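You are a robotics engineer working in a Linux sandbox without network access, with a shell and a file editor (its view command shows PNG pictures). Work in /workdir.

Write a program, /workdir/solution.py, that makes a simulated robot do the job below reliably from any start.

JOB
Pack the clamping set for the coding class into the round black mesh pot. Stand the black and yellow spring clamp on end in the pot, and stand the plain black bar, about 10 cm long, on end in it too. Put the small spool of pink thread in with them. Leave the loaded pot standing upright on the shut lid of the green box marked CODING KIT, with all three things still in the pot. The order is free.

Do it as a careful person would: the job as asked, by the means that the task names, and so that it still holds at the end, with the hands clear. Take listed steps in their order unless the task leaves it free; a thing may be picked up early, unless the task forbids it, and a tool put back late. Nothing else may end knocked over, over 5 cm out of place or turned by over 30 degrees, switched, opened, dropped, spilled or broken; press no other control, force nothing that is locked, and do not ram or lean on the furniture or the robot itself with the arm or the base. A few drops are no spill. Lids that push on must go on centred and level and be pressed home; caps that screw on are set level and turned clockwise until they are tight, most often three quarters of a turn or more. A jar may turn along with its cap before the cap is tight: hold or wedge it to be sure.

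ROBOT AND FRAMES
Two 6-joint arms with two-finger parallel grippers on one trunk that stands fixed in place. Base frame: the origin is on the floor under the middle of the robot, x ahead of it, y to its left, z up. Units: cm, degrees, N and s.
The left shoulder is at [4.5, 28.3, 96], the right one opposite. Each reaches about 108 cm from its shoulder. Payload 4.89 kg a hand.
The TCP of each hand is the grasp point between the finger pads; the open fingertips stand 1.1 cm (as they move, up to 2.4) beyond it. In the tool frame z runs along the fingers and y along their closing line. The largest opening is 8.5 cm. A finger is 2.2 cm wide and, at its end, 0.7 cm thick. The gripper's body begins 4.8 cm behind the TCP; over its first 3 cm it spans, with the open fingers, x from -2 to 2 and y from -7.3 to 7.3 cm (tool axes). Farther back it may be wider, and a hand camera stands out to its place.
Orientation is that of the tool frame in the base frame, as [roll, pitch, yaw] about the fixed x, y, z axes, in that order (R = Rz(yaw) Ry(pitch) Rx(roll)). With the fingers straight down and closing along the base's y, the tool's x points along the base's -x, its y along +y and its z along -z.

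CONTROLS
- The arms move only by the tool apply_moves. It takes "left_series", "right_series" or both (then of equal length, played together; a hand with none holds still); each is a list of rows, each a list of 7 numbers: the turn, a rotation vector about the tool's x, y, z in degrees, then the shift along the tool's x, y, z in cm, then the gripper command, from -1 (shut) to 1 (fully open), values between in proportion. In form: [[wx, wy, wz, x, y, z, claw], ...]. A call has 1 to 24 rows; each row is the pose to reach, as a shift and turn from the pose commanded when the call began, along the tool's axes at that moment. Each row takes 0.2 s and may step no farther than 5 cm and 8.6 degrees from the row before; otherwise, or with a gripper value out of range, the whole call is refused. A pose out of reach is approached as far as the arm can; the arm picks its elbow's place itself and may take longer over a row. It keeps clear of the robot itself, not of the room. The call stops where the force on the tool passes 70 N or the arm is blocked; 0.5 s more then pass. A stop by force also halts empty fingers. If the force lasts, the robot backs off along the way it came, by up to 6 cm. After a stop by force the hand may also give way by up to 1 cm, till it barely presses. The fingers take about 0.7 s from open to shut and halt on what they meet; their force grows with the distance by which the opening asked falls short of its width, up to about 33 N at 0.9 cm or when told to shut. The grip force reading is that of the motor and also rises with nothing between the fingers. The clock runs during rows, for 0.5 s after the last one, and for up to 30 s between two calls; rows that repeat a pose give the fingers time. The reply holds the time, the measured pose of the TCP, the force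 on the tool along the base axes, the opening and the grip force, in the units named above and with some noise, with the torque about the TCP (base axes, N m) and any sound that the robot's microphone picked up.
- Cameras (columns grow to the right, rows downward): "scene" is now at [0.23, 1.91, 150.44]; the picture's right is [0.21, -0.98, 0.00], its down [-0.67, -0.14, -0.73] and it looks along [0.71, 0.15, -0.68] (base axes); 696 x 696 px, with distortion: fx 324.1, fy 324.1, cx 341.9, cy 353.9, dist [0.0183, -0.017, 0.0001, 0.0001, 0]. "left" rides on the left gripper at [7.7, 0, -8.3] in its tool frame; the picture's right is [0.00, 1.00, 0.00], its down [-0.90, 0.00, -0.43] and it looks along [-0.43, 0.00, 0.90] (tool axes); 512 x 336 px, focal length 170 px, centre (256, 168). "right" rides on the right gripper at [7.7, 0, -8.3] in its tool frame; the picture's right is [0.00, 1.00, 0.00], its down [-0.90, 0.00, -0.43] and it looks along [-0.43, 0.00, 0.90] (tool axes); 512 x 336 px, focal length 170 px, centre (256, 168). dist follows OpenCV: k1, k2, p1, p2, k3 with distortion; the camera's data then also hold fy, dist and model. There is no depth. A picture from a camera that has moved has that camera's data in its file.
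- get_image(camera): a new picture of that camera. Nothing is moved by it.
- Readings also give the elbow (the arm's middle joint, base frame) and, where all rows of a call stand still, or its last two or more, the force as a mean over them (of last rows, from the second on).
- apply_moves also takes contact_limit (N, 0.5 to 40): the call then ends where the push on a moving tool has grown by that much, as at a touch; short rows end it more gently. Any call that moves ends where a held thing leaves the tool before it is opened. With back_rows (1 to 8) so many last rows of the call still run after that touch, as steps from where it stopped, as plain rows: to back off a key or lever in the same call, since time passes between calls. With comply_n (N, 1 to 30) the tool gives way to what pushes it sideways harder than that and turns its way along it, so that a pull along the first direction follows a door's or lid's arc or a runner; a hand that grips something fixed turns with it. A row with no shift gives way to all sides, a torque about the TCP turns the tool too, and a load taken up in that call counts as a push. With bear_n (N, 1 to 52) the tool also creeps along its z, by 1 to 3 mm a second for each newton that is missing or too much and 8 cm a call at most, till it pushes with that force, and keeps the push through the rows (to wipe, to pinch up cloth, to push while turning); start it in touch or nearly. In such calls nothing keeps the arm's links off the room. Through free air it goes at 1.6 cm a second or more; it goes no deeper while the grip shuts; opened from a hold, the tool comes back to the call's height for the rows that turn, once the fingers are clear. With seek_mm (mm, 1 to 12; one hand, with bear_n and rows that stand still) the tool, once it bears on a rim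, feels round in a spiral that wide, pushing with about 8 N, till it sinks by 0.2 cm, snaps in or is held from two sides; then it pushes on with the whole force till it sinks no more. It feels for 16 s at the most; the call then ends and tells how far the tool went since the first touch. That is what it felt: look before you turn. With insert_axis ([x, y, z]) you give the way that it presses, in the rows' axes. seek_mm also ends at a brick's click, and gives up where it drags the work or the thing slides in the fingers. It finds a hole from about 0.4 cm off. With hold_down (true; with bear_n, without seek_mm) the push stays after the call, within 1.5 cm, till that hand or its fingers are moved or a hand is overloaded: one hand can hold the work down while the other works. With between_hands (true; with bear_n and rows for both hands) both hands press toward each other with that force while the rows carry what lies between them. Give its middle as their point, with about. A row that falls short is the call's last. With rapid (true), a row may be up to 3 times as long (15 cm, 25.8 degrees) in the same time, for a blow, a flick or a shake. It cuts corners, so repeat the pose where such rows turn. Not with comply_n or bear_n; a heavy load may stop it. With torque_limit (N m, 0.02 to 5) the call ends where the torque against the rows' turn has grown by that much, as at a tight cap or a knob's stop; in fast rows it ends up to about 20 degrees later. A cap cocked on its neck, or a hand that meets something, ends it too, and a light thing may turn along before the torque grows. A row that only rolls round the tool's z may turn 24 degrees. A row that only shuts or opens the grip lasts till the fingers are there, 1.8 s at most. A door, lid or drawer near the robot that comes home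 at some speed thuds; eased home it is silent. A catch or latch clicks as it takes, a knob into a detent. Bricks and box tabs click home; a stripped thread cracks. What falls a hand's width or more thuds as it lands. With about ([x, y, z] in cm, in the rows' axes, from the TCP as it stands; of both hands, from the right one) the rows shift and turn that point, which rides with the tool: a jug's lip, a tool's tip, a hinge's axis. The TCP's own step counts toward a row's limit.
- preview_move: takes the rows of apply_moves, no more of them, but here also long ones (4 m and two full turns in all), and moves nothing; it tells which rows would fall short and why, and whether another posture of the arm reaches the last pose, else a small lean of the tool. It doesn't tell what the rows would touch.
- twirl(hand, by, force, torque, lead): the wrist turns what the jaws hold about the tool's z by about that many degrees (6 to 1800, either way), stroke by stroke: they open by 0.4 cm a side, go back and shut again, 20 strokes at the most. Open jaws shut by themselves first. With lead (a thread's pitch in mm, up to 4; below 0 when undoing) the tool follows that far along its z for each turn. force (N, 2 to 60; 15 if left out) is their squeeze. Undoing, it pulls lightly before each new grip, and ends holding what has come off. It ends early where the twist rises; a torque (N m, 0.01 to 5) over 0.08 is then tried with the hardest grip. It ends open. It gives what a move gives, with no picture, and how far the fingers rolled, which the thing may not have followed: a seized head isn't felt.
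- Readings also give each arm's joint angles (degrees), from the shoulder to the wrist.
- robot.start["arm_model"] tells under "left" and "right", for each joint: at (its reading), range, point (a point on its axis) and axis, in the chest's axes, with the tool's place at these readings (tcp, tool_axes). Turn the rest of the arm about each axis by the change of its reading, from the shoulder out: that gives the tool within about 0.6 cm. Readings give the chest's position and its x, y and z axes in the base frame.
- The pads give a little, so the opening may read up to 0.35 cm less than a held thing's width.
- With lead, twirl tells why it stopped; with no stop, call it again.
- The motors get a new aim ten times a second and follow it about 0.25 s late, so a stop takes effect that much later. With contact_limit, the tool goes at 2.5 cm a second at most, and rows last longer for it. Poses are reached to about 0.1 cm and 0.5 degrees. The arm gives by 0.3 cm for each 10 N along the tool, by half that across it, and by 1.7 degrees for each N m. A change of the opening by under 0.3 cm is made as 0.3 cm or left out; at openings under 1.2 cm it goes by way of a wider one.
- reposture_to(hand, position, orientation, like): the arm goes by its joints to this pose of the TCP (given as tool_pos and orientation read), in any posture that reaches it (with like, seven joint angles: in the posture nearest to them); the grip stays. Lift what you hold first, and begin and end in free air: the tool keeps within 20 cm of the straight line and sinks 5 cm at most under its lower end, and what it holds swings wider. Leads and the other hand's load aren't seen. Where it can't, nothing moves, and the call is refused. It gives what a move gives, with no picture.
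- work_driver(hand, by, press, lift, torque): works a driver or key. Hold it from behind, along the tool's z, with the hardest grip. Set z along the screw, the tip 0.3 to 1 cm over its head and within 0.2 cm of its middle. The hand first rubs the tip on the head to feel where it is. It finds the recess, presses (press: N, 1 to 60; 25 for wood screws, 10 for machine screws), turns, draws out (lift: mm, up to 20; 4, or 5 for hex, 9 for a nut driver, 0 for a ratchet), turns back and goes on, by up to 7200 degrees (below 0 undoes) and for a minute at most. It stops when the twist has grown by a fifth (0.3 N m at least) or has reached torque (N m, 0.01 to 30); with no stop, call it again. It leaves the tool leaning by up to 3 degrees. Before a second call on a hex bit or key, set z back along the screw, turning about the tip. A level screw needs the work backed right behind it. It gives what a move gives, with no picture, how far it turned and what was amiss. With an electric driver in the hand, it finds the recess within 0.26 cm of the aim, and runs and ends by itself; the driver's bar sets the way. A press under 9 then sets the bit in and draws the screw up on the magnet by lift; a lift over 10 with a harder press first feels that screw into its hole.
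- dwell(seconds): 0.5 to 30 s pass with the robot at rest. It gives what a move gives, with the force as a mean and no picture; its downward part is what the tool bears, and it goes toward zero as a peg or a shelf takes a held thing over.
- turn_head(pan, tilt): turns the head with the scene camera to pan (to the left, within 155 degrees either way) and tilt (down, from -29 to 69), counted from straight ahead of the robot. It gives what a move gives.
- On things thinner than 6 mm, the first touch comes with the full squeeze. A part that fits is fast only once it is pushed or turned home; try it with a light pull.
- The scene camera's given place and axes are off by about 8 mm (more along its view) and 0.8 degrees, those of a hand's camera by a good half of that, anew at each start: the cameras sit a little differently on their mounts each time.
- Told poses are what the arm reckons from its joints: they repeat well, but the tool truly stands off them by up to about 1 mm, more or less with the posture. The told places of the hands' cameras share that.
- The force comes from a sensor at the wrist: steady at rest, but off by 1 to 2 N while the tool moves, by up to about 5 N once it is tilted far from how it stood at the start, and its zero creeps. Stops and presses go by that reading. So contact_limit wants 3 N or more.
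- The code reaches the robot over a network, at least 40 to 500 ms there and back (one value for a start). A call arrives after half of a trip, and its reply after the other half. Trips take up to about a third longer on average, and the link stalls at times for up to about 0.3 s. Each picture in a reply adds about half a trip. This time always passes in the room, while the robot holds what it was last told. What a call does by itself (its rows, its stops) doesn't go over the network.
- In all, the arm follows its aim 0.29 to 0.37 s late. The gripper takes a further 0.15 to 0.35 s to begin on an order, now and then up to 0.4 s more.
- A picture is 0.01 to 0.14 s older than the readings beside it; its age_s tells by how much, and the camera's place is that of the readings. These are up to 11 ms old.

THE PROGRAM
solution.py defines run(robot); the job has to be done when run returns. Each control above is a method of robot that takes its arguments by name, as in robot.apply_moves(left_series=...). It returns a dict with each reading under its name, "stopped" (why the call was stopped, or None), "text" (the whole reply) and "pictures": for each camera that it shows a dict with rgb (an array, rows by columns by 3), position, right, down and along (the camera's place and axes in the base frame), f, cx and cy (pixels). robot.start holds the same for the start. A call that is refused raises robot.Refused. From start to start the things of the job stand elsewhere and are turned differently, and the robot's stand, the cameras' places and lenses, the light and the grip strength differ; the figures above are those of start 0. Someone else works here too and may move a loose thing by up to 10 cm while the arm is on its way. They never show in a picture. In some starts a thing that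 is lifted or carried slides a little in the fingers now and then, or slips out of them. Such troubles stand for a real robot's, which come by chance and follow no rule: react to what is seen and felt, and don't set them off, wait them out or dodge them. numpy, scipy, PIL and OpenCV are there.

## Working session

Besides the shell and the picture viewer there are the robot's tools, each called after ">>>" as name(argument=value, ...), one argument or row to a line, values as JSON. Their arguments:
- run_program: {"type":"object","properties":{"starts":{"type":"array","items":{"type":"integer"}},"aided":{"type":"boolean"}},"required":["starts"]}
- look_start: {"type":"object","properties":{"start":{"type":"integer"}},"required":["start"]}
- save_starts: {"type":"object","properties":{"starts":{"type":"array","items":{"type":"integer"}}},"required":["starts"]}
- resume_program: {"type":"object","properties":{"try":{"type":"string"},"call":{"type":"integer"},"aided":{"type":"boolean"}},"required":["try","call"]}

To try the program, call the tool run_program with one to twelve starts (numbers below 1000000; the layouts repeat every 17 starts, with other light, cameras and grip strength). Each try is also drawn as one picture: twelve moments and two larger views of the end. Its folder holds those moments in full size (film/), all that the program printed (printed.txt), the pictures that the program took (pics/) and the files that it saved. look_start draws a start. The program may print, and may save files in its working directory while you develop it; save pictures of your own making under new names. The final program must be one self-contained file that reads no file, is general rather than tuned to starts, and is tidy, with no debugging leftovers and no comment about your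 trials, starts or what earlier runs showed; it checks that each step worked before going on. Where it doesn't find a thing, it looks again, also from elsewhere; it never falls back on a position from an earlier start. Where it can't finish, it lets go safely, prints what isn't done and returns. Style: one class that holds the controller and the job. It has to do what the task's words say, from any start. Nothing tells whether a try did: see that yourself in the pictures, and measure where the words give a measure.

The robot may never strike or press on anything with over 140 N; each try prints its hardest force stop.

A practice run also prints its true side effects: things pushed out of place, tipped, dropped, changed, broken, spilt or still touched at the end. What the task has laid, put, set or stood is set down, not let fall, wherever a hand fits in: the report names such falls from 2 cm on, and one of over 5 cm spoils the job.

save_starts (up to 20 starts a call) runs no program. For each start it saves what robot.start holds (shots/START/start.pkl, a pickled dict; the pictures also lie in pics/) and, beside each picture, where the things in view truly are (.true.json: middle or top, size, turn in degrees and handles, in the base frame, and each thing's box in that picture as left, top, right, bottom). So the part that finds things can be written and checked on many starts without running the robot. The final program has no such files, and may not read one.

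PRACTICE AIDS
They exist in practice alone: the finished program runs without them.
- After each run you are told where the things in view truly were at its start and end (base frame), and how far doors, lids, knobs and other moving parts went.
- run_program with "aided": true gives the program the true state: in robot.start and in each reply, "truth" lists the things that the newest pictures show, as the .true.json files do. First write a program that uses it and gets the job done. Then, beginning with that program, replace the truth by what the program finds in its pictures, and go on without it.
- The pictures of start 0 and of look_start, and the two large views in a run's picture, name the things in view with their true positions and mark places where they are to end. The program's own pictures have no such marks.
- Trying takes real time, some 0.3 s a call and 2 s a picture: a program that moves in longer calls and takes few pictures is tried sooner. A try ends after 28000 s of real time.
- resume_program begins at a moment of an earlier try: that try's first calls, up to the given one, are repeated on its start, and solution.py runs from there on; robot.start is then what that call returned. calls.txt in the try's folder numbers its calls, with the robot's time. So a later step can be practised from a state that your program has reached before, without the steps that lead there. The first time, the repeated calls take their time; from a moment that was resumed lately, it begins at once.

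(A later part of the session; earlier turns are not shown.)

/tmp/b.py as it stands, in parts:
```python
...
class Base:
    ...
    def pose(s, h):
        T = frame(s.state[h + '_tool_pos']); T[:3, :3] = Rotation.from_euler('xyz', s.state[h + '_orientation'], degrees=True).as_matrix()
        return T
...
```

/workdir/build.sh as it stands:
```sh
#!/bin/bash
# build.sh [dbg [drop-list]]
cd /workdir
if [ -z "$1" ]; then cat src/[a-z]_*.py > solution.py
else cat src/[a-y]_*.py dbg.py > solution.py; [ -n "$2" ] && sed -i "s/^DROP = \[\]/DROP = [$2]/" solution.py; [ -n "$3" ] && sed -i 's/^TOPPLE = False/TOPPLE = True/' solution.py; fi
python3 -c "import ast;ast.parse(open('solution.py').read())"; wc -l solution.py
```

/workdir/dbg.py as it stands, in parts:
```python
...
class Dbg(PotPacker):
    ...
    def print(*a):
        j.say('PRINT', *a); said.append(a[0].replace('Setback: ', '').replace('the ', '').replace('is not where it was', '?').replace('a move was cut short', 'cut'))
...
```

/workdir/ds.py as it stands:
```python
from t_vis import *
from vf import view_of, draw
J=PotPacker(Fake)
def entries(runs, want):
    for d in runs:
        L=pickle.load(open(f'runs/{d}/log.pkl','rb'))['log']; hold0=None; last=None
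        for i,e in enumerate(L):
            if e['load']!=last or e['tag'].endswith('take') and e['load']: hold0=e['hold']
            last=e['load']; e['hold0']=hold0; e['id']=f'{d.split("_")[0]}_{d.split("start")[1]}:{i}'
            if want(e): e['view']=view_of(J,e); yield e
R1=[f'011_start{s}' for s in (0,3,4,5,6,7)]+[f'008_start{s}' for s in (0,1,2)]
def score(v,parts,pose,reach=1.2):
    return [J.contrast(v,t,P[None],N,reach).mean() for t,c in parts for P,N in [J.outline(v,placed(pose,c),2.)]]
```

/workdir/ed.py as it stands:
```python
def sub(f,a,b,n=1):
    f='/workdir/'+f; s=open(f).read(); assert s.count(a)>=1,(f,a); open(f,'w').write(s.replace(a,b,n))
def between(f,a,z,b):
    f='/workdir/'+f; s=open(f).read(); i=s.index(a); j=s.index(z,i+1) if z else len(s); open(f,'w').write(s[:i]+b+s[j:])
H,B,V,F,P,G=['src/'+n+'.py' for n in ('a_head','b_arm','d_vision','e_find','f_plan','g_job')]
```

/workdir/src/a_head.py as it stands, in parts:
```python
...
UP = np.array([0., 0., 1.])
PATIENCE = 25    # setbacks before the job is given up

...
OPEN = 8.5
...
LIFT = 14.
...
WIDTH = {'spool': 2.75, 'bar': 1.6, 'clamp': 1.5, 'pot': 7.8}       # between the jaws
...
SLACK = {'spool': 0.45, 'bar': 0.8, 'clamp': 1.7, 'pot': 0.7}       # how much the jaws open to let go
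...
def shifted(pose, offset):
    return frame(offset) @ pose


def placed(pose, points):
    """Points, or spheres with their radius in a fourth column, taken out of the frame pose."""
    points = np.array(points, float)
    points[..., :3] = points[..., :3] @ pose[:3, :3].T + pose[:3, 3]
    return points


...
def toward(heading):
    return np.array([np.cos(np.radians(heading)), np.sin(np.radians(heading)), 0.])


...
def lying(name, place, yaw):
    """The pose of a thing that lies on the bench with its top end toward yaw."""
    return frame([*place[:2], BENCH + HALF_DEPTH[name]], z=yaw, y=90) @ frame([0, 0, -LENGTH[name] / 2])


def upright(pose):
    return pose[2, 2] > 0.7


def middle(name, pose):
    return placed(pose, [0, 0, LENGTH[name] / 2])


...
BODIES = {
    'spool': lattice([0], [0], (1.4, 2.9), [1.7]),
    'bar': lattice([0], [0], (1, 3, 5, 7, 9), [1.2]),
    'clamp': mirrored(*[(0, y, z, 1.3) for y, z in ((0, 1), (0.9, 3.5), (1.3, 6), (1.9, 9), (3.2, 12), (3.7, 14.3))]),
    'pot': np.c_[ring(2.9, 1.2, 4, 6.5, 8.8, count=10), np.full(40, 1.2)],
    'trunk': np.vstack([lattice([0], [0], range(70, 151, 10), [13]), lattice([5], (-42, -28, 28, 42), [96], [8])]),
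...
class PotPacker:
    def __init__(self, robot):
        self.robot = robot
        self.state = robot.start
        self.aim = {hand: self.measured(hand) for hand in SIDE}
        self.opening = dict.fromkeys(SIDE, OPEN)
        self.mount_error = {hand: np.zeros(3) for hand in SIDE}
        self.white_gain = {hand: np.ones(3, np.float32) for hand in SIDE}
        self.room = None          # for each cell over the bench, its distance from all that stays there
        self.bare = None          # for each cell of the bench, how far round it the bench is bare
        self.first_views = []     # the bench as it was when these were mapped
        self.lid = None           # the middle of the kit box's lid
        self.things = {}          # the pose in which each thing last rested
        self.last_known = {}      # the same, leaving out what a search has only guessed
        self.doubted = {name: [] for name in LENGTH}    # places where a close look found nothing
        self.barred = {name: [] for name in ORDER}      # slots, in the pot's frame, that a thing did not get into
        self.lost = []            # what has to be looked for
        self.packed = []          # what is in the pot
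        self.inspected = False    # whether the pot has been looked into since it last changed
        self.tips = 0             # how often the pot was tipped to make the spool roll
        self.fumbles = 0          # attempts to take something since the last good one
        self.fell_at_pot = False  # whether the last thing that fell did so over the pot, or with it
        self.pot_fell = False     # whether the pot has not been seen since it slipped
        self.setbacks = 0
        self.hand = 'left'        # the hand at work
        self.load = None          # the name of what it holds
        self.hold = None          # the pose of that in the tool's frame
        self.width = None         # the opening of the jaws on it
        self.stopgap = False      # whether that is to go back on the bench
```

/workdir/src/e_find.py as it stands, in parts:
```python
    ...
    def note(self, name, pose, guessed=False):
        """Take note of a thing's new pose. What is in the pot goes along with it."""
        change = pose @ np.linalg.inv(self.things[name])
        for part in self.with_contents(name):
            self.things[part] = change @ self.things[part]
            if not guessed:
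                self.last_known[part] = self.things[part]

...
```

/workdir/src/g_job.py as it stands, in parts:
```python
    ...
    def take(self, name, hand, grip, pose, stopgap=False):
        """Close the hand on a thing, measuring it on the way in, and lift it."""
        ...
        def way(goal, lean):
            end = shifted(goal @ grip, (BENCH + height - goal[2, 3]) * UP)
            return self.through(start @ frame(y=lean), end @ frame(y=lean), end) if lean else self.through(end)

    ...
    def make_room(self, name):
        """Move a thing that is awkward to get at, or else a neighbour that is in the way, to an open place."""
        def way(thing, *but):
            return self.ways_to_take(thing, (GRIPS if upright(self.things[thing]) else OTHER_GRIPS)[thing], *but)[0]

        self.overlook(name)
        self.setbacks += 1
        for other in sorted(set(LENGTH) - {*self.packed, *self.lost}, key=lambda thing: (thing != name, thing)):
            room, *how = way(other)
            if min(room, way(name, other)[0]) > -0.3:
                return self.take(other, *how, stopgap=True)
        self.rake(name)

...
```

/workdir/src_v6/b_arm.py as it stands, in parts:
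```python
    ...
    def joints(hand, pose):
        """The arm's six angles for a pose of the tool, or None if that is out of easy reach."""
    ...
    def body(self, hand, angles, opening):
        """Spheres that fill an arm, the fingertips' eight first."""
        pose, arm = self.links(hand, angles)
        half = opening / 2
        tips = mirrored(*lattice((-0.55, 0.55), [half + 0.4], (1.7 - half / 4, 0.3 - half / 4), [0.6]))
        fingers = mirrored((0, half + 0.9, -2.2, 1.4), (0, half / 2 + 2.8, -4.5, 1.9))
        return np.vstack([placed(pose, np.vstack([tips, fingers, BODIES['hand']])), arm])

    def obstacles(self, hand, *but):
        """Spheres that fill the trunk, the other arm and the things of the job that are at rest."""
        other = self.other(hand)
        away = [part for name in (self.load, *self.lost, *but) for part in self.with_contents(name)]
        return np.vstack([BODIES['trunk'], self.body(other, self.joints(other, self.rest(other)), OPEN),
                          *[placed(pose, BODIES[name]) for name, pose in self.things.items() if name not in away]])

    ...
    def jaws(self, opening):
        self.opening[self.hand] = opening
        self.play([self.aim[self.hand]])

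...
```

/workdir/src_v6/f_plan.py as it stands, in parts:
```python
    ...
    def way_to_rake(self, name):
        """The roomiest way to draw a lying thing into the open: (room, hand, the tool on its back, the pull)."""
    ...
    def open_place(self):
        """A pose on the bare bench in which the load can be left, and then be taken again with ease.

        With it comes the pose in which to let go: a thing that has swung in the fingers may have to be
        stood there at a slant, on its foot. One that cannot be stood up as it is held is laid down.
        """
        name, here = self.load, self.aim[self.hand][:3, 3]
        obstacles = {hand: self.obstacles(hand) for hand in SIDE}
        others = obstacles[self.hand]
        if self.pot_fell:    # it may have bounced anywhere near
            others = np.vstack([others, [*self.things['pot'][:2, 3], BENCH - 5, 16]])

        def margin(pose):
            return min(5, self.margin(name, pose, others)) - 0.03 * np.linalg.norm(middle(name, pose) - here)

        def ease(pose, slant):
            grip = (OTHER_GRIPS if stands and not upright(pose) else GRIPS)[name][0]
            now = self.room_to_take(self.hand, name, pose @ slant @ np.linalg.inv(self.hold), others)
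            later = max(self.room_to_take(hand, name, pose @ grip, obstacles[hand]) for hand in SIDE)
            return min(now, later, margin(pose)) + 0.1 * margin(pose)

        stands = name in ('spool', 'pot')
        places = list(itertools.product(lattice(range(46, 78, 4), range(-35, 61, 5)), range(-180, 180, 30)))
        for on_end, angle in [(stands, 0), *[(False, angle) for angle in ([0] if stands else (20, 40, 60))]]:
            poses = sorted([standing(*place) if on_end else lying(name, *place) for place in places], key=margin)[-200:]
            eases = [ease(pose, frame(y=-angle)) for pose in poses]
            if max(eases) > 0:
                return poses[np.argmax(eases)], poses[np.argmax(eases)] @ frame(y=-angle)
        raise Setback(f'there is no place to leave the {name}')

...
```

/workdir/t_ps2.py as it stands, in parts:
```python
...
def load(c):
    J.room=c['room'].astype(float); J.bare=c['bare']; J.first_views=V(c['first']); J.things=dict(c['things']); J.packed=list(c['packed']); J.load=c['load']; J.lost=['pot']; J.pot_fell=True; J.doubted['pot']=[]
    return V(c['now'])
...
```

```bash
cd /workdir && cut -c1-190 runs/045_start106/trace.txt | sed -n '130,400p' | grep -v 'fit spool\|make_room/take\|make_room/overlook' | tail -52
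```

```text
 536.7   fit pot 0/1 found [0.0, 0.0, 0.0] m -0.01 moved [0.29, 0.0] err [-4.74, -35.43, 0.9] NONE
 536.7 PRINT Setback: the pot is not where it was.
 542.5 PIC 86 inspect_pot/overlook pot:[58.7, 50.3, 85.5] t90 z80.5
 542.5   fit pot 1/3 found [0.74, 0.1, 0.27] m 0.17 moved [0.11, 0.31] err [5.92, -40.62, 0.0] NONE
 542.5   fit pot 0/1 found [0.0, 0.0, 0.0] m -0.0 moved [0.25, 0.0] err [-4.52, -34.93, 0.9] NONE
 542.5 PRINT Setback: the pot is not where it was.
 548.9 PIC 87 inspect_pot/overlook pot:[58.7, 50.3, 85.5] t90 z80.5
 548.9   fit pot 1/7 found [0.96, 0.0, 0.29] m 0.25 moved [0.13, 0.6] err [6.15, -40.18, 0.0] NONE
 548.9   fit pot 0/1 found [0.0, 0.0, 0.0] m -0.0 moved [0.35, 0.0] err [-4.76, -34.81, 0.9] NONE
 548.9 PRINT Setback: the pot is not where it was.
 569.5 search pot [55.0, 49.5, 86.4] true [58.7, 50.3, 85.5] 90
 574.8 PIC 97 inspect_pot/overlook pot:[58.7, 50.3, 85.5] t90 z80.5
 574.8   fit pot 8/13 found [0.47, 0.97, 0.85] m 0.38 moved [0.02, 0.12] err [0.23, -0.07, 0.0] 
 574.8 PRINT Setback: the pot is off its place.
 581.0 PIC 98 inspect_pot/overlook pot:[58.7, 50.3, 85.5] t90 z80.5
 581.0   fit pot 0/14 found [0.58, 0.89, 0.97] m 0.37 moved [0.06, 0.3] err [0.21, -0.04, 0.0] 
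 587.2   fit pot 0/13 found [0.66, 0.64, 0.86] m 0.34 moved [0.07, 0.14] err [0.13, -0.06, 0.0] 
 595.4   fit pot 0/14 found [0.41, 0.92, 0.77] m 0.38 moved [0.08, 0.07] err [0.21, -0.05, 0.0] 
 602.9   fit pot 0/14 found [0.46, 0.97, 0.86] m 0.45 moved [0.11, 0.82] err [0.13, -0.15, 0.0] 
 616.7   grip 7.76 36.3
 633.3 PIC 103 put_aside pot:[58.2, 45.0, 93.4] t91 z88.4
 639.7   STOP left touch short [0.12, -0.02, 5.87] F [1.4, -0.1, 6.2] op 7.24 z 88.67
 640.8 PRINT Setback: the pot has slipped out.
 645.8   STOP left  short [0.0, 0.0, 0.0] F [1.4, -0.7, 0.6] op 8.53 z 101.5 heard: thud NOWHY [0.0, 0.0] [-13.9, 26.8, 0.0, 73.3, 68.9, 97.5, 167.9] 0.0, -53.8]|right_elbow: [-7.69, -22.32,
 652.5 PIC 104 inspect_pot/overlook pot:[59.4, 45.5, 85.5] t90 z81.0
 652.5   fit pot 8/13 found [0.61, 0.97, 0.99] m 0.44 moved [0.01, 0.01] err [0.16, 0.13, 0.0] 
 652.5 PRINT Setback: the pot is off its place.
 659.8 PIC 105 inspect_pot/overlook pot:[59.4, 45.5, 85.5] t90 z81.0
 659.8   fit pot 0/14 found [0.91, 0.94, 1.0] m 0.52 moved [0.02, 0.04] err [0.18, 0.11, 0.0] 
 666.4   fit pot 0/14 found [0.9, 0.97, 0.97] m 0.53 moved [0.02, 0.24] err [0.19, 0.11, 0.0] 
 679.8   fit pot 0/14 found [0.86, 0.98, 1.0] m 0.52 moved [0.37, 0.04] err [-0.16, -0.03, -0.0] 
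 687.2   fit pot 0/14 found [0.83, 0.83, 0.99] m 0.48 moved [0.06, 0.08] err [-0.11, -0.06, -0.0] 
 700.5   grip 7.92 36.5
 703.4   STOP left stopped in row 7 (left hand): the held thing left the tool; the commanded pose is now the measured one short [-0.14, -0.01, -5.63] F [-1.1, 0.6, -0.7] op 5.64 z 93.67
 703.4 PRINT Setback: a move was cut short.
 715.2 PIC 109 inspect_pot/overlook pot:[58.8, 36.2, 85.5] t90 z80.1
 715.2   fit pot 7/13 found [0.75, 0.97, 0.89] m 0.44 moved [0.01, 0.13] err [0.03, 0.11, 0.0] 
 715.2 PRINT Setback: the pot is off its place.
 722.9 PIC 110 inspect_pot/overlook pot:[58.8, 36.2, 85.5] t90 z80.1
 722.9   fit pot 0/14 found [0.67, 1.0, 0.99] m 0.48 moved [0.17, 0.27] err [0.14, -0.01, 0.0] 
 729.5   fit pot 0/14 found [0.64, 0.9, 0.99] m 0.47 moved [0.04, 0.06] err [0.1, -0.01, 0.0] 
 742.4   fit pot 0/14 found [0.71, 0.92, 1.0] m 0.47 moved [0.38, 0.62] err [-0.25, -0.19, 0.0] 
 749.4   fit pot 0/14 found [0.57, 0.89, 0.93] m 0.45 moved [0.09, 0.53] err [-0.17, -0.16, 0.0] 
 762.6   grip 7.99 36.0
 780.4 PIC 115 put_aside pot:[53.9, 35.0, 94.2] t1 z89.2
 788.2   STOP left touch short [0.03, 0.02, 2.79] F [1.1, -2.1, 1.2] op 7.99 z 89.49
 797.4 PIC 116 inspect_pot/overlook pot:[54.0, 35.0, 86.4] t0 z81.5
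 797.4   fit pot 0/2 found [0.79, 0.94, 0.9] m 0.37 moved [0.19, 0.0] err [0.19, 0.01, 0.0] 
 817.9   grip 2.76 36.9
 821.7   STOP left stopped in row 10 (left hand): the held thing left the tool; the commanded pose is now the measured one short [-0.06, -0.0, 0.02] F [-0.9, -0.5, -0.8] op 0.0 z 98.29
 821.7 PRINT Setback: a move was cut short.
 831.5 PRINT Not done: the spool is not in the pot; the bar is not in the pot; the clamp is not in the pot; the pot does not stand on the lid.
```

```bash
cd /workdir && python3 - <<'E'
from ed import *
sub(G,"""            room, *how = way(other)
            if min(room, way(name, other)[0]) > -0.3:
                return self.take(other, *how, stopgap=True)
""","""            (room, *how), (room_after, hand, grip, pose) = way(other), way(name, other)
            if min(room, room_after) > -0.3:
                arm = self.body(hand, self.joints(hand, pose @ grip), OPEN)
                self.keep_clear = placed(pose, BODIES[name]) if other == name else arm
                return self.take(other, *how, stopgap=True)
""")
sub(G,"""        self.inspected = False
        self.jaws(WIDTH[name] + SLACK""","""        self.inspected, self.keep_clear = False, np.empty((0, 4))
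        self.jaws(WIDTH[name] + SLACK""")
sub(H,"""        self.stopgap = False      # whether that is to go back on the bench
""","""        self.stopgap = False      # whether that is to go back on the bench
        self.keep_clear = np.empty((0, 4))    # spheres that it is being moved out of
""")
sub(P,"""        def margin(pose):
            return min(5, self.margin(name, pose, others)) - 0.03""","""        avoided = np.vstack([others, self.keep_clear])

        def margin(pose):
            return min(5, self.margin(name, pose, avoided)) - 0.03""")
sub(P,"""BENCH - 5, 16]])

        avoided""","""BENCH - 5, 16]])
        avoided""")
sub(H,"PATIENCE = 25 ","PATIENCE = 35 ")
E
./build.sh dbg; awk 'length>120' src/*.py; cat t_vis.py | head -20; grep -n "" runs/045_start106/calls.txt | sed -n '52,66p' | cut -c1-140
```

```text
1532 solution.py
import glob, sys, time
from tools import *
exec(''.join(open(f).read() for f in sorted(glob.glob('src/[a-y]_*.py'))))
NAMES={'spool':'thread spool','pot':'pen pot','bar':'black spacer bar','clamp':'spring clamp'}
class Fake:
    start={h+k:v for h in SIDE for k,v in (('_tool_pos',[30,52*SIDE[h],122]),('_orientation',[180,0,180]))}
def toolpose(p):
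    M=np.array([[0,1,0],[-0.9026,0,-0.4305],[-0.4305,0,0.9026]]); R=np.array([p['right'],p['down'],p['along']]).T@M
    T=np.eye(4); T[:3,:3]=R; T[:3,3]=p['position']-R@[7.7,0,-8.35]; return T
def truepose(n,t):
    if n in('spool','pot'): return frame([*t['centre'][:2],t['foot_top_z'][0]])
    if n=='bar': return lying(n,t['centre'],t['yaw']+90)
    return lying(n,placed(frame(t['centre'],z=t['yaw']),[0,-2.2,0]),t["yaw"]+180)@frame([0,0,-.1])
def overlay(j,v,name,pose,sc=3,half=70):
    im=cv2.resize((255*(v['rgb'][:,:,::-1]/255.)**.7).astype(np.uint8),None,fx=sc,fy=sc,interpolation=cv2.INTER_CUBIC); allp=[]
    for tone,c in OUTLINES[name]:
        P,N=j.outline(v,placed(pose,c)); p=j.project(v,P); allp.append(p)
        for q in p: cv2.circle(im,tuple(int(a) for a in (q+.5)*sc),1,(0,0,255) if tone!='pink' else (0,255,0),-1)
    m=(np.vstack(allp).min(0)+np.vstack(allp).max(0))/2
    return cv2.getRectSubPix(im,(int(2*half*sc),int(2*half*sc)),tuple(float(a) for a in m*sc))
52:52 69.5 s get_image
53:53 70.9 s dwell
54:54 73.8 s apply_moves
55:55 75.0 s dwell
56:56 76.1 s apply_moves
57:57 77.8 s apply_moves
58:58 80.0 s apply_moves
59:59 80.2 s get_image
60:60 87.9 s apply_moves
61:61 88.0 s get_image
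62:62 89.5 s apply_moves
63:63 89.6 s get_image
64:64 91.1 s apply_moves
65:65 91.2 s get_image
66:66 92.7 s apply_moves
```

```bash
cd /workdir && cat > t_room.py <<'E'
from ds import *
import glob
rng=np.random.default_rng(int(sys.argv[1]))
class S(PotPacker):
    def overlook(s,n): pass
    def take(s,name,hand,grip,pose,stopgap=False):
        s.things[name]=pose; s.hand=hand; s.aim[hand]=shifted(pose@grip,LIFT*UP); s.load=name; s.hold=np.linalg.inv(grip)
        try: at,_=s.open_place()
        except Setback: s.said.append('NOPLACE'); at=pose
        s.note(name,at); s.load=None; s.keep_clear=np.empty((0,4)); s.said.append(f'{name}->{np.round(middle(name,at)[:2]).astype(int).tolist()}')
    def rake(s,name):
        room,hand,touch,pull=s.way_to_rake(name); s.said.append(f'rake{room:.1f}')
        if room>-1.5: s.things[name]=shifted(s.things[name],pull)
for f in rng.permutation(sorted(glob.glob('runs/04[345]*/log.pkl')))[:int(sys.argv[2])]:
    D=pickle.load(open(f,'rb')); T=[e for e in D['log'] if 'survey' not in e['tag']][0]['things']
    for rep in range(2):
        s=S(Fake); s.room=D['room'].astype(float); s.bare=D['bare']; s.things=dict(T); s.said=[]; s.lid=D['lid']
        while True:
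            p=lying('spool',T['pot'][:3,3]+rng.uniform(7,20)*toward(rng.uniform(0,360)),rng.uniform(0,360))
            if s.margin('spool',p,s.obstacles('left','spool'))>0 and p[0,3]>46: break
        s.things['spool']=p; t=time.time()
        for k in range(6):
            if upright(s.things['spool']): break
            s.make_room('spool')
        else: s.said.append('STUCK')
        print(f[5:-8],np.round(middle('spool',p)[:2]),np.round(T['pot'][:2,3]),*s.said,f'{time.time()-t:.0f}s',flush=True)
E
(timeout 550 python3 t_room.py 1 12 > r1.txt 2>&1 &  timeout 550 python3 t_room.py 2 12 > r2.txt 2>&1; wait); cat r1.txt r2.txt
```

```text
043_start101 [50.  1.] [60. -2.] spool->[50, -10] 3s
043_start101 [64.  9.] [60. -2.] spool->[62, 20] 2s
045_start113 [57. 19.] [60.  3.] spool->[54, 40] 2s
045_start113 [58. 17.] [60.  3.] spool->[58, 40] 2s
043_start95 [64.  0.] [62. 15.] spool->[62, -10] 2s
043_start95 [73. 20.] [62. 15.] pot->[62, -5] spool->[66, 25] 5s
045_start115 [55. -5.] [70.  5.] spool->[54, 5] 2s
045_start115 [53.  4.] [70.  5.] spool->[54, -5] 2s
045_start110 [70.  1.] [66. 16.] spool->[58, 5] 2s
045_start110 [72. 33.] [66. 16.] spool->[70, 45] 2s
045_start108 [71. 19.] [73.  6.] spool->[62, 15] 2s
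045_start108 [70. -9.] [73.  6.] spool->[70, -20] 3s
045_start117 [ 83. -22.] [74. -5.] spool->[70, -15] 2s
045_start117 [74. 11.] [74. -5.] spool->[66, 10] 2s
045_start109 [68.  3.] [63. 12.] spool->[62, -5] 3s
045_start109 [59.  2.] [63. 12.] spool->[66, -5] 2s
045_start118 [51. 12.] [60. -2.] spool->[50, 0] 2s
045_start118 [ 55. -19.] [60. -2.] spool->[62, -25] 2s
043_start99 [70. 11.] [60.  4.] spool->[74, 20] 2s
043_start99 [56. 13.] [60.  4.] spool->[62, 20] 2s
043_start102 [70. -8.] [69. 10.] spool->[54, -15] 2s
043_start102 [61. 10.] [69. 10.] spool->[62, 20] 2s
045_start116 [62. -8.] [60.  3.] spool->[58, -20] 3s
045_start116 [69.  1.] [60.  3.] pot->[62, 20] spool->[66, 10] 5s
045_start107 [52. -8.] [50. 10.] spool->[62, -15] 2s
045_start107 [56. 16.] [50. 10.] spool->[54, 0] 2s
045_start115 [ 63. -12.] [70.  5.] spool->[54, -5] 2s
045_start115 [58. 14.] [70.  5.] spool->[54, 5] 2s
045_start113 [70. -8.] [60.  3.] pot->[62, 10] spool->[58, -5] 5s
045_start113 [ 55. -10.] [60.  3.] spool->[54, -20] 2s
043_start95 [64. 28.] [62. 15.] spool->[74, 25] 2s
043_start95 [59.  8.] [62. 15.] spool->[66, 0] 2s
045_start109 [47.  1.] [63. 12.] spool->[54, -10] 3s
045_start109 [50. 13.] [63. 12.] spool->[54, 25] 2s
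045_start111 [63.  2.] [50.  8.] spool->[50, -15] 3s
045_start111 [53. 27.] [50.  8.] spool->[62, 30] 2s
045_start117 [ 78. -24.] [74. -5.] rake1.3 rake2.7 spool->[58, -25] 4s
045_start117 [69.  7.] [74. -5.] spool->[58, 5] 2s
043_start94 [55. 13.] [50.  8.] spool->[62, 20] 2s
043_start94 [46. 20.] [50.  8.] spool->[54, 25] 3s
045_start118 [62.  5.] [60. -2.] pot->[50, -15] spool->[54, 0] 5s
045_start118 [ 54. -14.] [60. -2.] spool->[50, -5] 2s
044_start114 [ 63. -24.] [58. -6.] spool->[66, -15] 2s
044_start114 [ 63. -18.] [58. -6.] spool->[70, -25] 2s
045_start108 [77. -8.] [73.  6.] rake1.6 spool->[62, -5] 3s
045_start108 [57. -6.] [73.  6.] spool->[58, 5] 2s
045_start112 [67. 10.] [62. 15.] pot->[62, 25] spool->[58, 10] 5s
045_start112 [67. 30.] [62. 15.] spool->[58, 30] 2s
```

```bash
cd /workdir && ./build.sh dbg "('spool',24),('spool',33),('spool',40),('spool',46)"
```

```text
1532 solution.py
```

>>> run_program(
  starts=[119,120,121,122,123,125,126,127],
  aided=true,
)

```text
start 119: the program ran to its end; ended at 289 s after 168 calls; force stops 0; side effects: none; picture: runs/046_start119/film.png
truly, at the start (base frame, cm): thread spool middle [53.9, 17.3, 83.6], turned -173.0 degrees; pen pot middle [68.0, 9.0, 86.4], turned 110.0 degrees; spring clamp middle [51.9, 29.7, 82.7], turned -121.0 degrees; black spacer bar middle [58.9, -5.3, 82.4], turned -159.0 degrees; kit box middle [92.0, 11.3, 103.4], turned -91.0 degrees
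truly, at the end (base frame, cm): thread spool middle [91.5, 9.4, 108.5], turned -46.0 degrees; pen pot middle [90.5, 10.7, 111.6], turned 97.0 degrees; spring clamp middle [91.6, 9.2, 114.6], turned 178.0 degrees; black spacer bar middle [91.9, 12.9, 112.1], turned 142.0 degrees; kit box middle [92.0, 11.3, 103.4], turned -91.0 degrees; lamp pouch middle [45.6, -45.2, 82.3], turned -48.0 degrees; fan pouch middle [52.0, -57.1, 83.6], turned -60.0 degrees
truly, parts that move: spray bottle trigger turns from 0 (shut) to 20 (open) degrees: -0 at the start, -0 to -0 on the way, -0 at the end; science class set lid turns from 0 (shut) to 130 (open) degrees: -0 at the start, -0 to -0 on the way, -0 at the end; coding kit lid turns from 0 (shut) to 130 (open) degrees: -0 at the start, -0 to -0 on the way, -0 at the end; motors kit lid turns from 0 (shut) to 130 (open) degrees: -0 at the start, -0 to -0 on the way, -0 at the end; first circuits lid turns from 0 (shut) to 130 (open) degrees: -0 at the start, -0 to -0 on the way, -0 at the end; middle window handle turns from 0 (shut) to 110 (open) degrees: -0 at the start, -0 to -0 on the way, -0 at the end
DROP spool 40 [69.0, 8.0, 93.0] 0.0
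cut. Done.

start 120: the program ran to its end; ended at 536 s after 290 calls; force stops 0; side effects: none; picture: runs/046_start120/film.png
truly, at the start (base frame, cm): thread spool middle [52.0, -18.7, 83.6], turned -100.0 degrees; pen pot middle [69.4, -3.4, 86.4], turned 159.0 degrees; spring clamp middle [60.0, 44.7, 82.7], turned -74.0 degrees; black spacer bar middle [65.5, -20.0, 82.4], turned -149.0 degrees; kit box middle [92.0, 1.3, 103.4], turned -91.0 degrees
truly, at the end (base frame, cm): thread spool middle [92.8, 0.8, 109.2], turned -125.0 degrees; pen pot middle [90.6, 0.3, 111.6], turned -166.0 degrees; spring clamp middle [91.6, -1.6, 114.6], turned -158.0 degrees; black spacer bar middle [91.4, 2.2, 112.2], turned -38.0 degrees; kit box middle [92.0, 1.3, 103.4], turned -91.0 degrees; lamp pouch middle [45.6, -55.2, 82.3], turned -48.0 degrees
truly, parts that move: spray bottle trigger turns from 0 (shut) to 20 (open) degrees: -0 at the start, -0 to -0 on the way, -0 at the end; science class set lid turns from 0 (shut) to 130 (open) degrees: -0 at the start, -0 to -0 on the way, -0 at the end; coding kit lid turns from 0 (shut) to 130 (open) degrees: -0 at the start, -0 to -0 on the way, -0 at the end; motors kit lid turns from 0 (shut) to 130 (open) degrees: -0 at the start, -0 to -0 on the way, -0 at the end; first circuits lid turns from 0 (shut) to 130 (open) degrees: -0 at the start, -0 to -0 on the way, -0 at the end; middle window handle turns from 0 (shut) to 110 (open) degrees: -0 at the start, -0 to -0 on the way, -0 at the end
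DROP spool 40 [71.0, -5.0, 91.0] 0.0
spool has slipped out. cut. clamp ?. pot has slipped out. pot is off its place. Done.

start 121: the program ran to its end; ended at 277 s after 153 calls; force stops 0; side effects: none; picture: runs/046_start121/film.png
truly, at the start (base frame, cm): thread spool middle [72.5, 15.7, 83.6], turned 120.0 degrees; pen pot middle [66.8, 3.2, 86.4], turned -1.0 degrees; spring clamp middle [62.8, 49.6, 82.7], turned -129.0 degrees; black spacer bar middle [65.7, -8.3, 82.4], turned 15.0 degrees; kit box middle [97.0, 6.3, 103.4], turned -91.0 degrees
truly, at the end (base frame, cm): thread spool middle [97.5, 4.2, 109.2], turned 83.0 degrees; pen pot middle [95.7, 5.3, 111.6], turned -3.0 degrees; spring clamp middle [96.2, 3.2, 114.6], turned -173.0 degrees; black spacer bar middle [97.2, 6.7, 112.1], turned 132.0 degrees; kit box middle [97.0, 6.3, 103.4], turned -91.0 degrees
truly, parts that move: science class set lid turns from 0 (shut) to 130 (open) degrees: -0 at the start, -0 to -0 on the way, -0 at the end; spray bottle trigger turns from 0 (shut) to 20 (open) degrees: -0 at the start, -0 to -0 on the way, -0 at the end; coding kit lid turns from 0 (shut) to 130 (open) degrees: -0 at the start, -0 to -0 on the way, -0 at the end; first circuits lid turns from 0 (shut) to 130 (open) degrees: -0 at the start, -0 to -0 on the way, -0 at the end; motors kit lid turns from 0 (shut) to 130 (open) degrees: -0 at the start, -0 to -0 on the way, -0 at the end; middle window handle turns from 0 (shut) to 110 (open) degrees: -0 at the start, -0 to -0 on the way, -0 at the end
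DROP spool 46 [68.0, 2.0, 89.0] 0.0
spool does not go into pot. Done.

start 122: the program ran to its end; ended at 328 s after 186 calls; force stops 0; side effects: none; picture: runs/046_start122/film.png
truly, at the start (base frame, cm): thread spool middle [58.3, -13.4, 83.6], turned 70.0 degrees; pen pot middle [53.8, -6.2, 86.4], turned 177.0 degrees; spring clamp middle [57.2, 17.7, 82.7], turned -102.0 degrees; black spacer bar middle [53.9, -21.1, 82.4], turned -106.0 degrees; kit box middle [92.0, 1.3, 103.4], turned -91.0 degrees; spray bottle trigger middle [84.0, 17.7, 104.0], turned to -0.0 degrees (shut 0.0, open 20.0)
truly, at the end (base frame, cm): thread spool middle [92.7, 0.5, 109.2], turned -44.0 degrees; pen pot middle [90.7, 1.1, 111.6], turned -161.0 degrees; spring clamp middle [91.8, -0.8, 114.6], turned -152.0 degrees; black spacer bar middle [91.8, 3.2, 112.1], turned -25.0 degrees; kit box middle [92.0, 1.2, 103.4], turned -91.0 degrees; lamp pouch middle [45.6, -55.2, 82.3], turned -48.0 degrees; light sensor pouch middle [49.9, -47.0, 82.2], turned -119.0 degrees
truly, parts that move: spray bottle trigger turns from 0 (shut) to 20 (open) degrees: -0 at the start, -0 to -0 on the way, -0 at the end; science class set lid turns from 0 (shut) to 130 (open) degrees: -0 at the start, -0 to -0 on the way, -0 at the end; first circuits lid turns from 0 (shut) to 130 (open) degrees: -0 at the start, -0 to -0 on the way, -0 at the end; coding kit lid turns from 0 (shut) to 130 (open) degrees: -0 at the start, -0 to -0 on the way, -0 at the end; motors kit lid turns from 0 (shut) to 130 (open) degrees: -0 at the start, -0 to -0 on the way, -0 at the end; middle window handle turns from 0 (shut) to 110 (open) degrees: -0 at the start,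 -0 to -0 on the way, -0 at the end
DROP spool 40 [55.0, -8.0, 85.0] 0.0
spool has slipped out. bar ?. Done.

start 123: the program ran to its end; ended at 662 s after 418 calls; force stops 0; side effects: none; picture: runs/046_start123/film.png
truly, at the start (base frame, cm): thread spool middle [64.4, -8.7, 83.6], turned -145.0 degrees; pen pot middle [54.2, 17.1, 86.4], turned -94.0 degrees; spring clamp middle [58.3, 65.2, 82.7], turned 57.0 degrees; black spacer bar middle [69.4, 13.6, 82.4], turned -119.0 degrees; kit box middle [92.0, 11.3, 103.4], turned -91.0 degrees
truly, at the end (base frame, cm): thread spool middle [91.4, 8.7, 109.2], turned -162.0 degrees; pen pot middle [89.9, 10.2, 111.6], turned -95.0 degrees; spring clamp middle [88.6, 8.0, 114.7], turned 177.0 degrees; black spacer bar middle [91.9, 11.5, 112.1], turned 126.0 degrees; kit box middle [92.0, 11.3, 103.4], turned -91.0 degrees; lamp pouch middle [45.6, -45.2, 82.3], turned -48.0 degrees; fan pouch middle [52.0, -57.1, 83.6], turned -60.0 degrees
truly, parts that move: spray bottle trigger turns from 0 (shut) to 20 (open) degrees: -0 at the start, -0 to -0 on the way, -0 at the end; science class set lid turns from 0 (shut) to 130 (open) degrees: -0 at the start, -0 to -0 on the way, -0 at the end; coding kit lid turns from 0 (shut) to 130 (open) degrees: -0 at the start, -0 to -0 on the way, -0 at the end; first circuits lid turns from 0 (shut) to 130 (open) degrees: -0 at the start, -0 to -0 on the way, -0 at the end; motors kit lid turns from 0 (shut) to 130 (open) degrees: -0 at the start, -0 to -0 on the way, -0 at the end; middle window handle turns from 0 (shut) to 110 (open) degrees: -0 at the start, -0 to -0 on the way, -0 at the end
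spool ?. row 1 steps farther than a row can; nothing moved. spool is off its place.x2 cut. spool is off its place. cut.x2 Done.

start 125: the program ran to its end; ended at 1079 s after 763 calls; force stops 0; side effects: thread on the floor; picture: runs/046_start125/film.png
truly, at the start (base frame, cm): thread spool middle [58.1, 10.4, 83.6], turned -81.0 degrees; pen pot middle [72.0, 5.5, 86.4], turned 160.0 degrees; spring clamp middle [72.5, 28.3, 82.7], turned -168.0 degrees; black spacer bar middle [55.0, -26.3, 82.4], turned 2.0 degrees; kit box middle [97.0, 6.3, 103.4], turned -91.0 degrees
truly, at the end (base frame, cm): pen pot middle [72.1, 5.7, 86.4], turned 160.0 degrees; spring clamp middle [72.5, 28.3, 82.7], turned -168.0 degrees; black spacer bar middle [55.0, -26.3, 82.4], turned 2.0 degrees; kit box middle [97.0, 6.3, 103.4], turned -91.0 degrees; lamp pouch middle [50.6, -50.2, 82.3], turned -48.0 degrees
truly, parts that move: science class set lid turns from 0 (shut) to 130 (open) degrees: -0 at the start, -0 to -0 on the way, -0 at the end; coding kit lid turns from 0 (shut) to 130 (open) degrees: -0 at the start, -0 to -0 on the way, -0 at the end; spray bottle trigger turns from 0 (shut) to 20 (open) degrees: -0 at the start, -0 to -0 on the way, -0 at the end; motors kit lid turns from 0 (shut) to 130 (open) degrees: -0 at the start, -0 to -0 on the way, -0 at the end; first circuits lid turns from 0 (shut) to 130 (open) degrees: -0 at the start, -0 to -0 on the way, -0 at the end; test key slides from 0 (shut) to 2 (open) mm: -0 at the start, -0 to -0 on the way, -0 at the end; tester spring contact slides from 0 (shut) to 4 (open) mm: -0 at the start, -0 to -0 on the way, -0 at the end
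rake spool 0.0
rake spool 0.3
DROP spool 40 [69.0, -2.0, 93.0] 0.0
cut. spool is off its place. spool ?. spool is off its place. cut. spool is off its place.x3 cut. spool ?.x4 cut. spool ?.7 Not done: spool is not in pot; bar is not in pot; clamp is not in pot; pot does not stand on lid.

start 126: the program ran to its end; ended at 1243 s after 819 calls; force stops 0; side effects: none; picture: runs/046_start126/film.png
truly, at the start (base frame, cm): thread spool middle [51.0, 12.4, 83.6], turned -101.0 degrees; pen pot middle [63.4, 12.1, 86.4], turned -82.0 degrees; spring clamp middle [71.6, 28.0, 82.7], turned 72.0 degrees; black spacer bar middle [54.8, 3.3, 82.4], turned 7.0 degrees; kit box middle [92.0, 6.3, 103.4], turned -91.0 degrees
truly, at the end (base frame, cm): thread spool middle [54.2, 18.0, 84.0], turned 169.0 degrees; pen pot middle [54.1, 19.9, 86.4], turned -131.0 degrees; spring clamp middle [71.6, 28.0, 82.7], turned 72.0 degrees; black spacer bar middle [72.5, 8.7, 85.3], turned -178.0 degrees; kit box middle [92.0, 6.3, 103.4], turned -91.0 degrees; lamp pouch middle [45.6, -50.2, 82.3], turned -48.0 degrees
truly, parts that move: spray bottle trigger turns from 0 (shut) to 20 (open) degrees: -0 at the start, -0 to -0 on the way, -0 at the end; science class set lid turns from 0 (shut) to 130 (open) degrees: -0 at the start, -0 to -0 on the way, -0 at the end; coding kit lid turns from 0 (shut) to 130 (open) degrees: -0 at the start, -0 to -0 on the way, -0 at the end; motors kit lid turns from 0 (shut) to 130 (open) degrees: -0 at the start, -0 to -0 on the way, -0 at the end; first circuits lid turns from 0 (shut) to 130 (open) degrees: -0 at the start, -0 to -0 on the way, -0 at the end
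DROP spool 40 [65.0, 11.0, 84.0] 0.0
spool has slipped out. cut.x2 bar ?.5 bar is off its place.x2 bar ?.2 Not done: bar is not in pot; clamp is not in pot; pot does not stand on lid.

start 127: the program ran to its end; ended at 316 s after 186 calls; force stops 0; side effects: none; picture: runs/046_start127/film.png
truly, at the start (base frame, cm): thread spool middle [56.1, -16.9, 83.6], turned -66.0 degrees; pen pot middle [65.4, 16.1, 86.4], turned 111.0 degrees; spring clamp middle [60.9, 39.9, 82.7], turned -21.0 degrees; black spacer bar middle [64.3, -9.7, 82.4], turned -164.0 degrees; kit box middle [92.0, 11.3, 103.4], turned -91.0 degrees
truly, at the end (base frame, cm): thread spool middle [91.8, 10.2, 109.2], turned -115.0 degrees; pen pot middle [90.2, 11.2, 111.6], turned 108.0 degrees; spring clamp middle [90.5, 9.0, 114.6], turned -174.0 degrees; black spacer bar middle [92.1, 12.7, 112.1], turned 134.0 degrees; kit box middle [92.0, 11.3, 103.4], turned -91.0 degrees; lamp pouch middle [45.6, -45.2, 82.3], turned -48.0 degrees; fan pouch middle [52.0, -57.1, 83.6], turned -60.0 degrees
truly, parts that move: spray bottle trigger turns from 0 (shut) to 20 (open) degrees: -0 at the start, -0 to -0 on the way, -0 at the end; science class set lid turns from 0 (shut) to 130 (open) degrees: -0 at the start, -0 to -0 on the way, -0 at the end; coding kit lid turns from 0 (shut) to 130 (open) degrees: -0 at the start, -0 to -0 on the way, -0 at the end; motors kit lid turns from 0 (shut) to 130 (open) degrees: -0 at the start, -0 to -0 on the way, -0 at the end; first circuits lid turns from 0 (shut) to 130 (open) degrees: -0 at the start, -0 to -0 on the way, -0 at the end; middle window handle turns from 0 (shut) to 110 (open) degrees: -0 at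 the start, -0 to -0 on the way, -0 at the end
DROP spool 46 [67.0, 15.0, 90.0] 0.0
spool ?. spool has slipped out. Done.
```

```bash
cd /workdir && grep -B7 -A2 'row 1 steps' runs/046_start123/trace.txt | cut -c1-200; echo; grep -v 'fit pot\|inspect_pot' runs/046_start125/trace.txt | cut -c1-190 | sed -n '14,75p'
```

```text
  91.8   fit spool 3/12 found [0.32, 0.58] m 0.37 moved [1.22, 5.21] err [-1.45, -0.59, -0.7] NONE
  94.7 PIC 32 take pot:[54.2, 17.1, 86.4] t0 z81.5
  94.7   fit spool 0/1 found [0.56, 0.76, 1.0] m 0.48 moved [0.13, 0.0] err [0.06, 0.03, 0.05] 
  94.7   fit spool 3/12 found [0.42, 0.41] m 0.34 moved [0.67, 3.36] err [-0.55, -0.5, -0.7] NONE
 101.6   grip 2.81 27.0
 105.3 PIC 33 take spool:[60.1, -11.9, 97.7] t0 z95.5 pot:[54.2, 17.1, 86.4] t0 z81.5
 106.5 plan spool right tilt 16.0 slot -44.0 cpu 0.21
 108.8 PRINT Setback: row 1 steps farther than a row can; nothing moved.
 114.8 PIC 34 inspect_pot/overlook pot:[54.2, 17.1, 86.4] t0 z81.5
 114.8   fit pot 0/2 found [0.8, 1.0, 0.77] m 0.33 moved [0.03, 0.0] err [-0.16, 0.03, 0.0] 

  63.2   STOP left stopped in row 5 (left hand): the held thing left the tool; the commanded pose is now the measured one short [-0.05, 0.01, -7.27] F [-1.1, -0.1, -0.4] op 0.0 z 93.64
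  63.2 PRINT Setback: a move was cut short.
  69.8   fit spool 1/12 found [0.0, 0.07, 0.0] m 0.02 moved [1.31, 2.1] err [12.48, -7.75, 0.4] NONE
  69.8   fit spool 9/10 found [0.05, 0.0, 0.33] m 0.02 moved [1.06, 0.0] err [15.81, -9.51, 1.15] NONE
  90.6 search spool [58.0, 13.0, 83.65] true [58.4, 13.7, 82.9] 90
  93.9 PIC 30 seek/overlook pot:[72.0, 5.5, 86.4] t0 z81.5
  93.9   fit spool 0/1 found [0.74, 0.13, 0.33] m 0.19 moved [0.96, 0.0] err [-0.88, 0.13, 0.75] 
  93.9   fit spool 3/12 found [1.0, 0.6] m 0.69 moved [0.92, 4.58] err [-0.05, 0.19, 0.0] 
  93.9 PRINT Setback: the spool is off its place.
 100.6 PIC 32 make_room/overlook pot:[72.0, 5.5, 86.4] t0 z81.5
 100.6   fit spool 0/1 found [0.89, 0.33, 0.0] m 0.18 moved [0.65, 0.0] err [-0.69, 0.07, 0.75] 
 100.6   fit spool 0/13 found [1.0, 0.6] m 0.67 moved [0.1, 2.8] err [-0.02, 0.11, -0.0] 
 106.1 PIC 33 make_room/take pot:[72.0, 5.5, 86.4] t0 z81.5
 106.1   fit spool 0/1 found [1.0, 0.1, 0.0] m 0.26 moved [0.01, 0.0] err [-0.01, 0.12, 0.75] 
 106.1   fit spool 0/13 found [0.77, 0.37] m 0.5 moved [0.07, 2.53] err [-0.05, 0.08, -0.0] 
 109.0 PIC 34 make_room/take pot:[72.0, 5.5, 86.4] t0 z81.5
 109.0   fit spool 0/1 found [0.0, 0.0, 0.0] m 0.0 moved [0.32, 0.0] err [0.51, 7.98, 0.75] NONE
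 109.0   fit spool 0/13 found [0.0, 0.0] m 0.0 moved [0.0, 0.0] err [0.75, 8.18, -0.0] NONE
 109.0 PRINT Setback: the spool is not where it was.
 117.5   fit spool 2/12 found [0.0, 0.07, 0.0] m 0.03 moved [1.25, 3.19] err [13.82, 0.81, 0.4] NONE
 117.5   fit spool 3/10 found [0.15, 0.0, 0.0] m 0.02 moved [1.55, 0.0] err [17.2, 3.54, 1.15] NONE
 136.3 search spool [57.5, 4.5, 83.65] true [57.4, 3.7, 82.9] 90
 139.3 PIC 45 seek/overlook pot:[72.0, 5.5, 86.4] t0 z81.5
 139.3   fit spool 0/1 found [0.95, 0.33, 0.0] m 0.23 moved [0.74, 0.0] err [-0.44, 0.29, 0.75] 
 139.3   fit spool 3/12 found [0.9, 0.6] m 0.55 moved [0.77, 9.09] err [-0.03, 0.16, 0.0] 
 139.3 PRINT Setback: the spool is off its place.
 145.9 PIC 47 make_room/overlook pot:[72.0, 5.5, 86.4] t0 z81.5
 145.9   fit spool 0/1 found [0.95, 0.07, 0.17] m 0.22 moved [0.56, 0.0] err [-0.58, 0.2, 0.75] 
 145.9   fit spool 0/13 found [0.81, 0.67] m 0.56 moved [0.1, 3.53] err [0.0, 0.15, 0.0] 
 152.6 PIC 48 make_room/take pot:[72.0, 5.5, 86.4] t0 z81.5
 152.6   fit spool 0/1 found [1.0, 0.15, 0.0] m 0.27 moved [0.14, 0.0] err [0.08, 0.03, 0.75] 
 152.6   fit spool 0/13 found [0.81, 0.37] m 0.49 moved [0.11, 1.39] err [0.01, 0.07, 0.0] 
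 155.5 PIC 49 make_room/take pot:[72.0, 5.5, 86.4] t0 z81.5
 155.5   fit spool 0/1 found [0.92, 0.14, 0.0] m 0.19 moved [0.16, 0.0] err [0.01, -0.09, 0.75] 
 155.5   fit spool 0/13 found [0.78, 0.35] m 0.48 moved [0.11, 1.7] err [-0.06, -0.03, 0.0] 
 162.2   grip 2.75 32.9
 166.1 PIC 50 make_room/take spool:[57.4, 3.7, 96.9] t90 z95.0 pot:[72.0, 5.5, 86.4] t0 z81.5
 171.6   STOP left stopped in row 8 (left hand): the held thing left the tool; the commanded pose is now the measured one short [-1.26, 3.35, 4.45] F [0.6, 0.1, -0.2] op 0.0 z 98.36 heard: t
 171.6 PRINT Setback: a move was cut short.
 178.7   fit spool 1/12 found [0.0, 0.07, 0.0] m 0.03 moved [1.31, 0.22] err [10.97, 32.87, 0.4] NONE
 178.7   fit spool 8/10 found [0.0, 0.0, 0.33] m 0.01 moved [1.32, 0.0] err [11.76, 29.64, 1.15] NONE
 197.9 search spool [60.0, -27.0, 83.65] true [59.9, -27.0, 82.9] 90
 200.4 PIC 61 seek/overlook pot:[72.0, 5.5, 86.4] t0 z81.5
 200.4   fit spool 0/1 found [0.74, 0.47, 0.17] m 0.2 moved [1.0, 0.0] err [-0.81, 0.43, 0.75] 
 200.4   fit spool 3/12 found [1.0, 0.67] m 0.7 moved [0.25, 4.04] err [0.09, 0.18, 0.0] 
 200.4 PRINT Setback: the spool is off its place.
 210.4 PIC 63 make_room/overlook pot:[72.0, 5.5, 86.4] t0 z81.5
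 210.4   fit spool 0/1 found [0.74, 0.47, 0.0] m 0.18 moved [0.87, 0.0] err [-0.77, 0.1, 0.75] 
 210.4   fit spool 0/13 found [1.0, 0.6] m 0.69 moved [0.1, 2.7] err [0.11, 0.11, 0.0] 
 210.4 PRINT rake spool 0.03 left [59.46, -24.78, 86.44] [0.42, -0.64, -0.64] [0.35, -0.54, 0.77] [3.06, 7.39, 0.0]
 215.4   grip 0.0 26.6
 229.4   STOP left touch short [-0.05, -0.01, 0.97] F [-1.1, 0.9, -0.4] op 0.0 z 86.41
 234.4 PRINT bear True [0.02, -0.03, 0.03] [-1.2, 0.5, -0.4]
 243.8   fit spool 0/12 found [0.0, 0.0, 0.0] m 0.03 moved [1.22, 0.97] err [10.06, 31.69, 0.4] NONE
 243.8   fit spool 0/10 found [0.34, 0.14, 0.0] m 0.08 moved [1.19, 0.0] err [0.38, -0.62, 1.15] NONE
 265.6 search spool [60.5, -27.0, 83.65] true [60.8, -26.5, 82.9] 90
 268.4 PIC 74 seek/overlook pot:[72.0, 5.5, 86.4] t0 z81.5
 268.4   fit spool 0/1 found [0.74, 0.27, 0.33] m 0.19 moved [0.67, 0.0] err [-0.83, -0.08, 0.75] 
 268.4   fit spool 3/12 found [1.0, 0.6] m 0.7 moved [0.82, 3.18] err [0.1, 0.13, 0.0] 
 268.4 PRINT Setback: the spool is off its place.
 278.3 PIC 76 make_room/overlook pot:[72.0, 5.5, 86.4] t0 z81.5
 278.3   fit spool 0/1 found [0.68, 0.47, 0.5] m 0.2 moved [0.99, 0.0] err [-0.89, 0.15, 0.75] 
```

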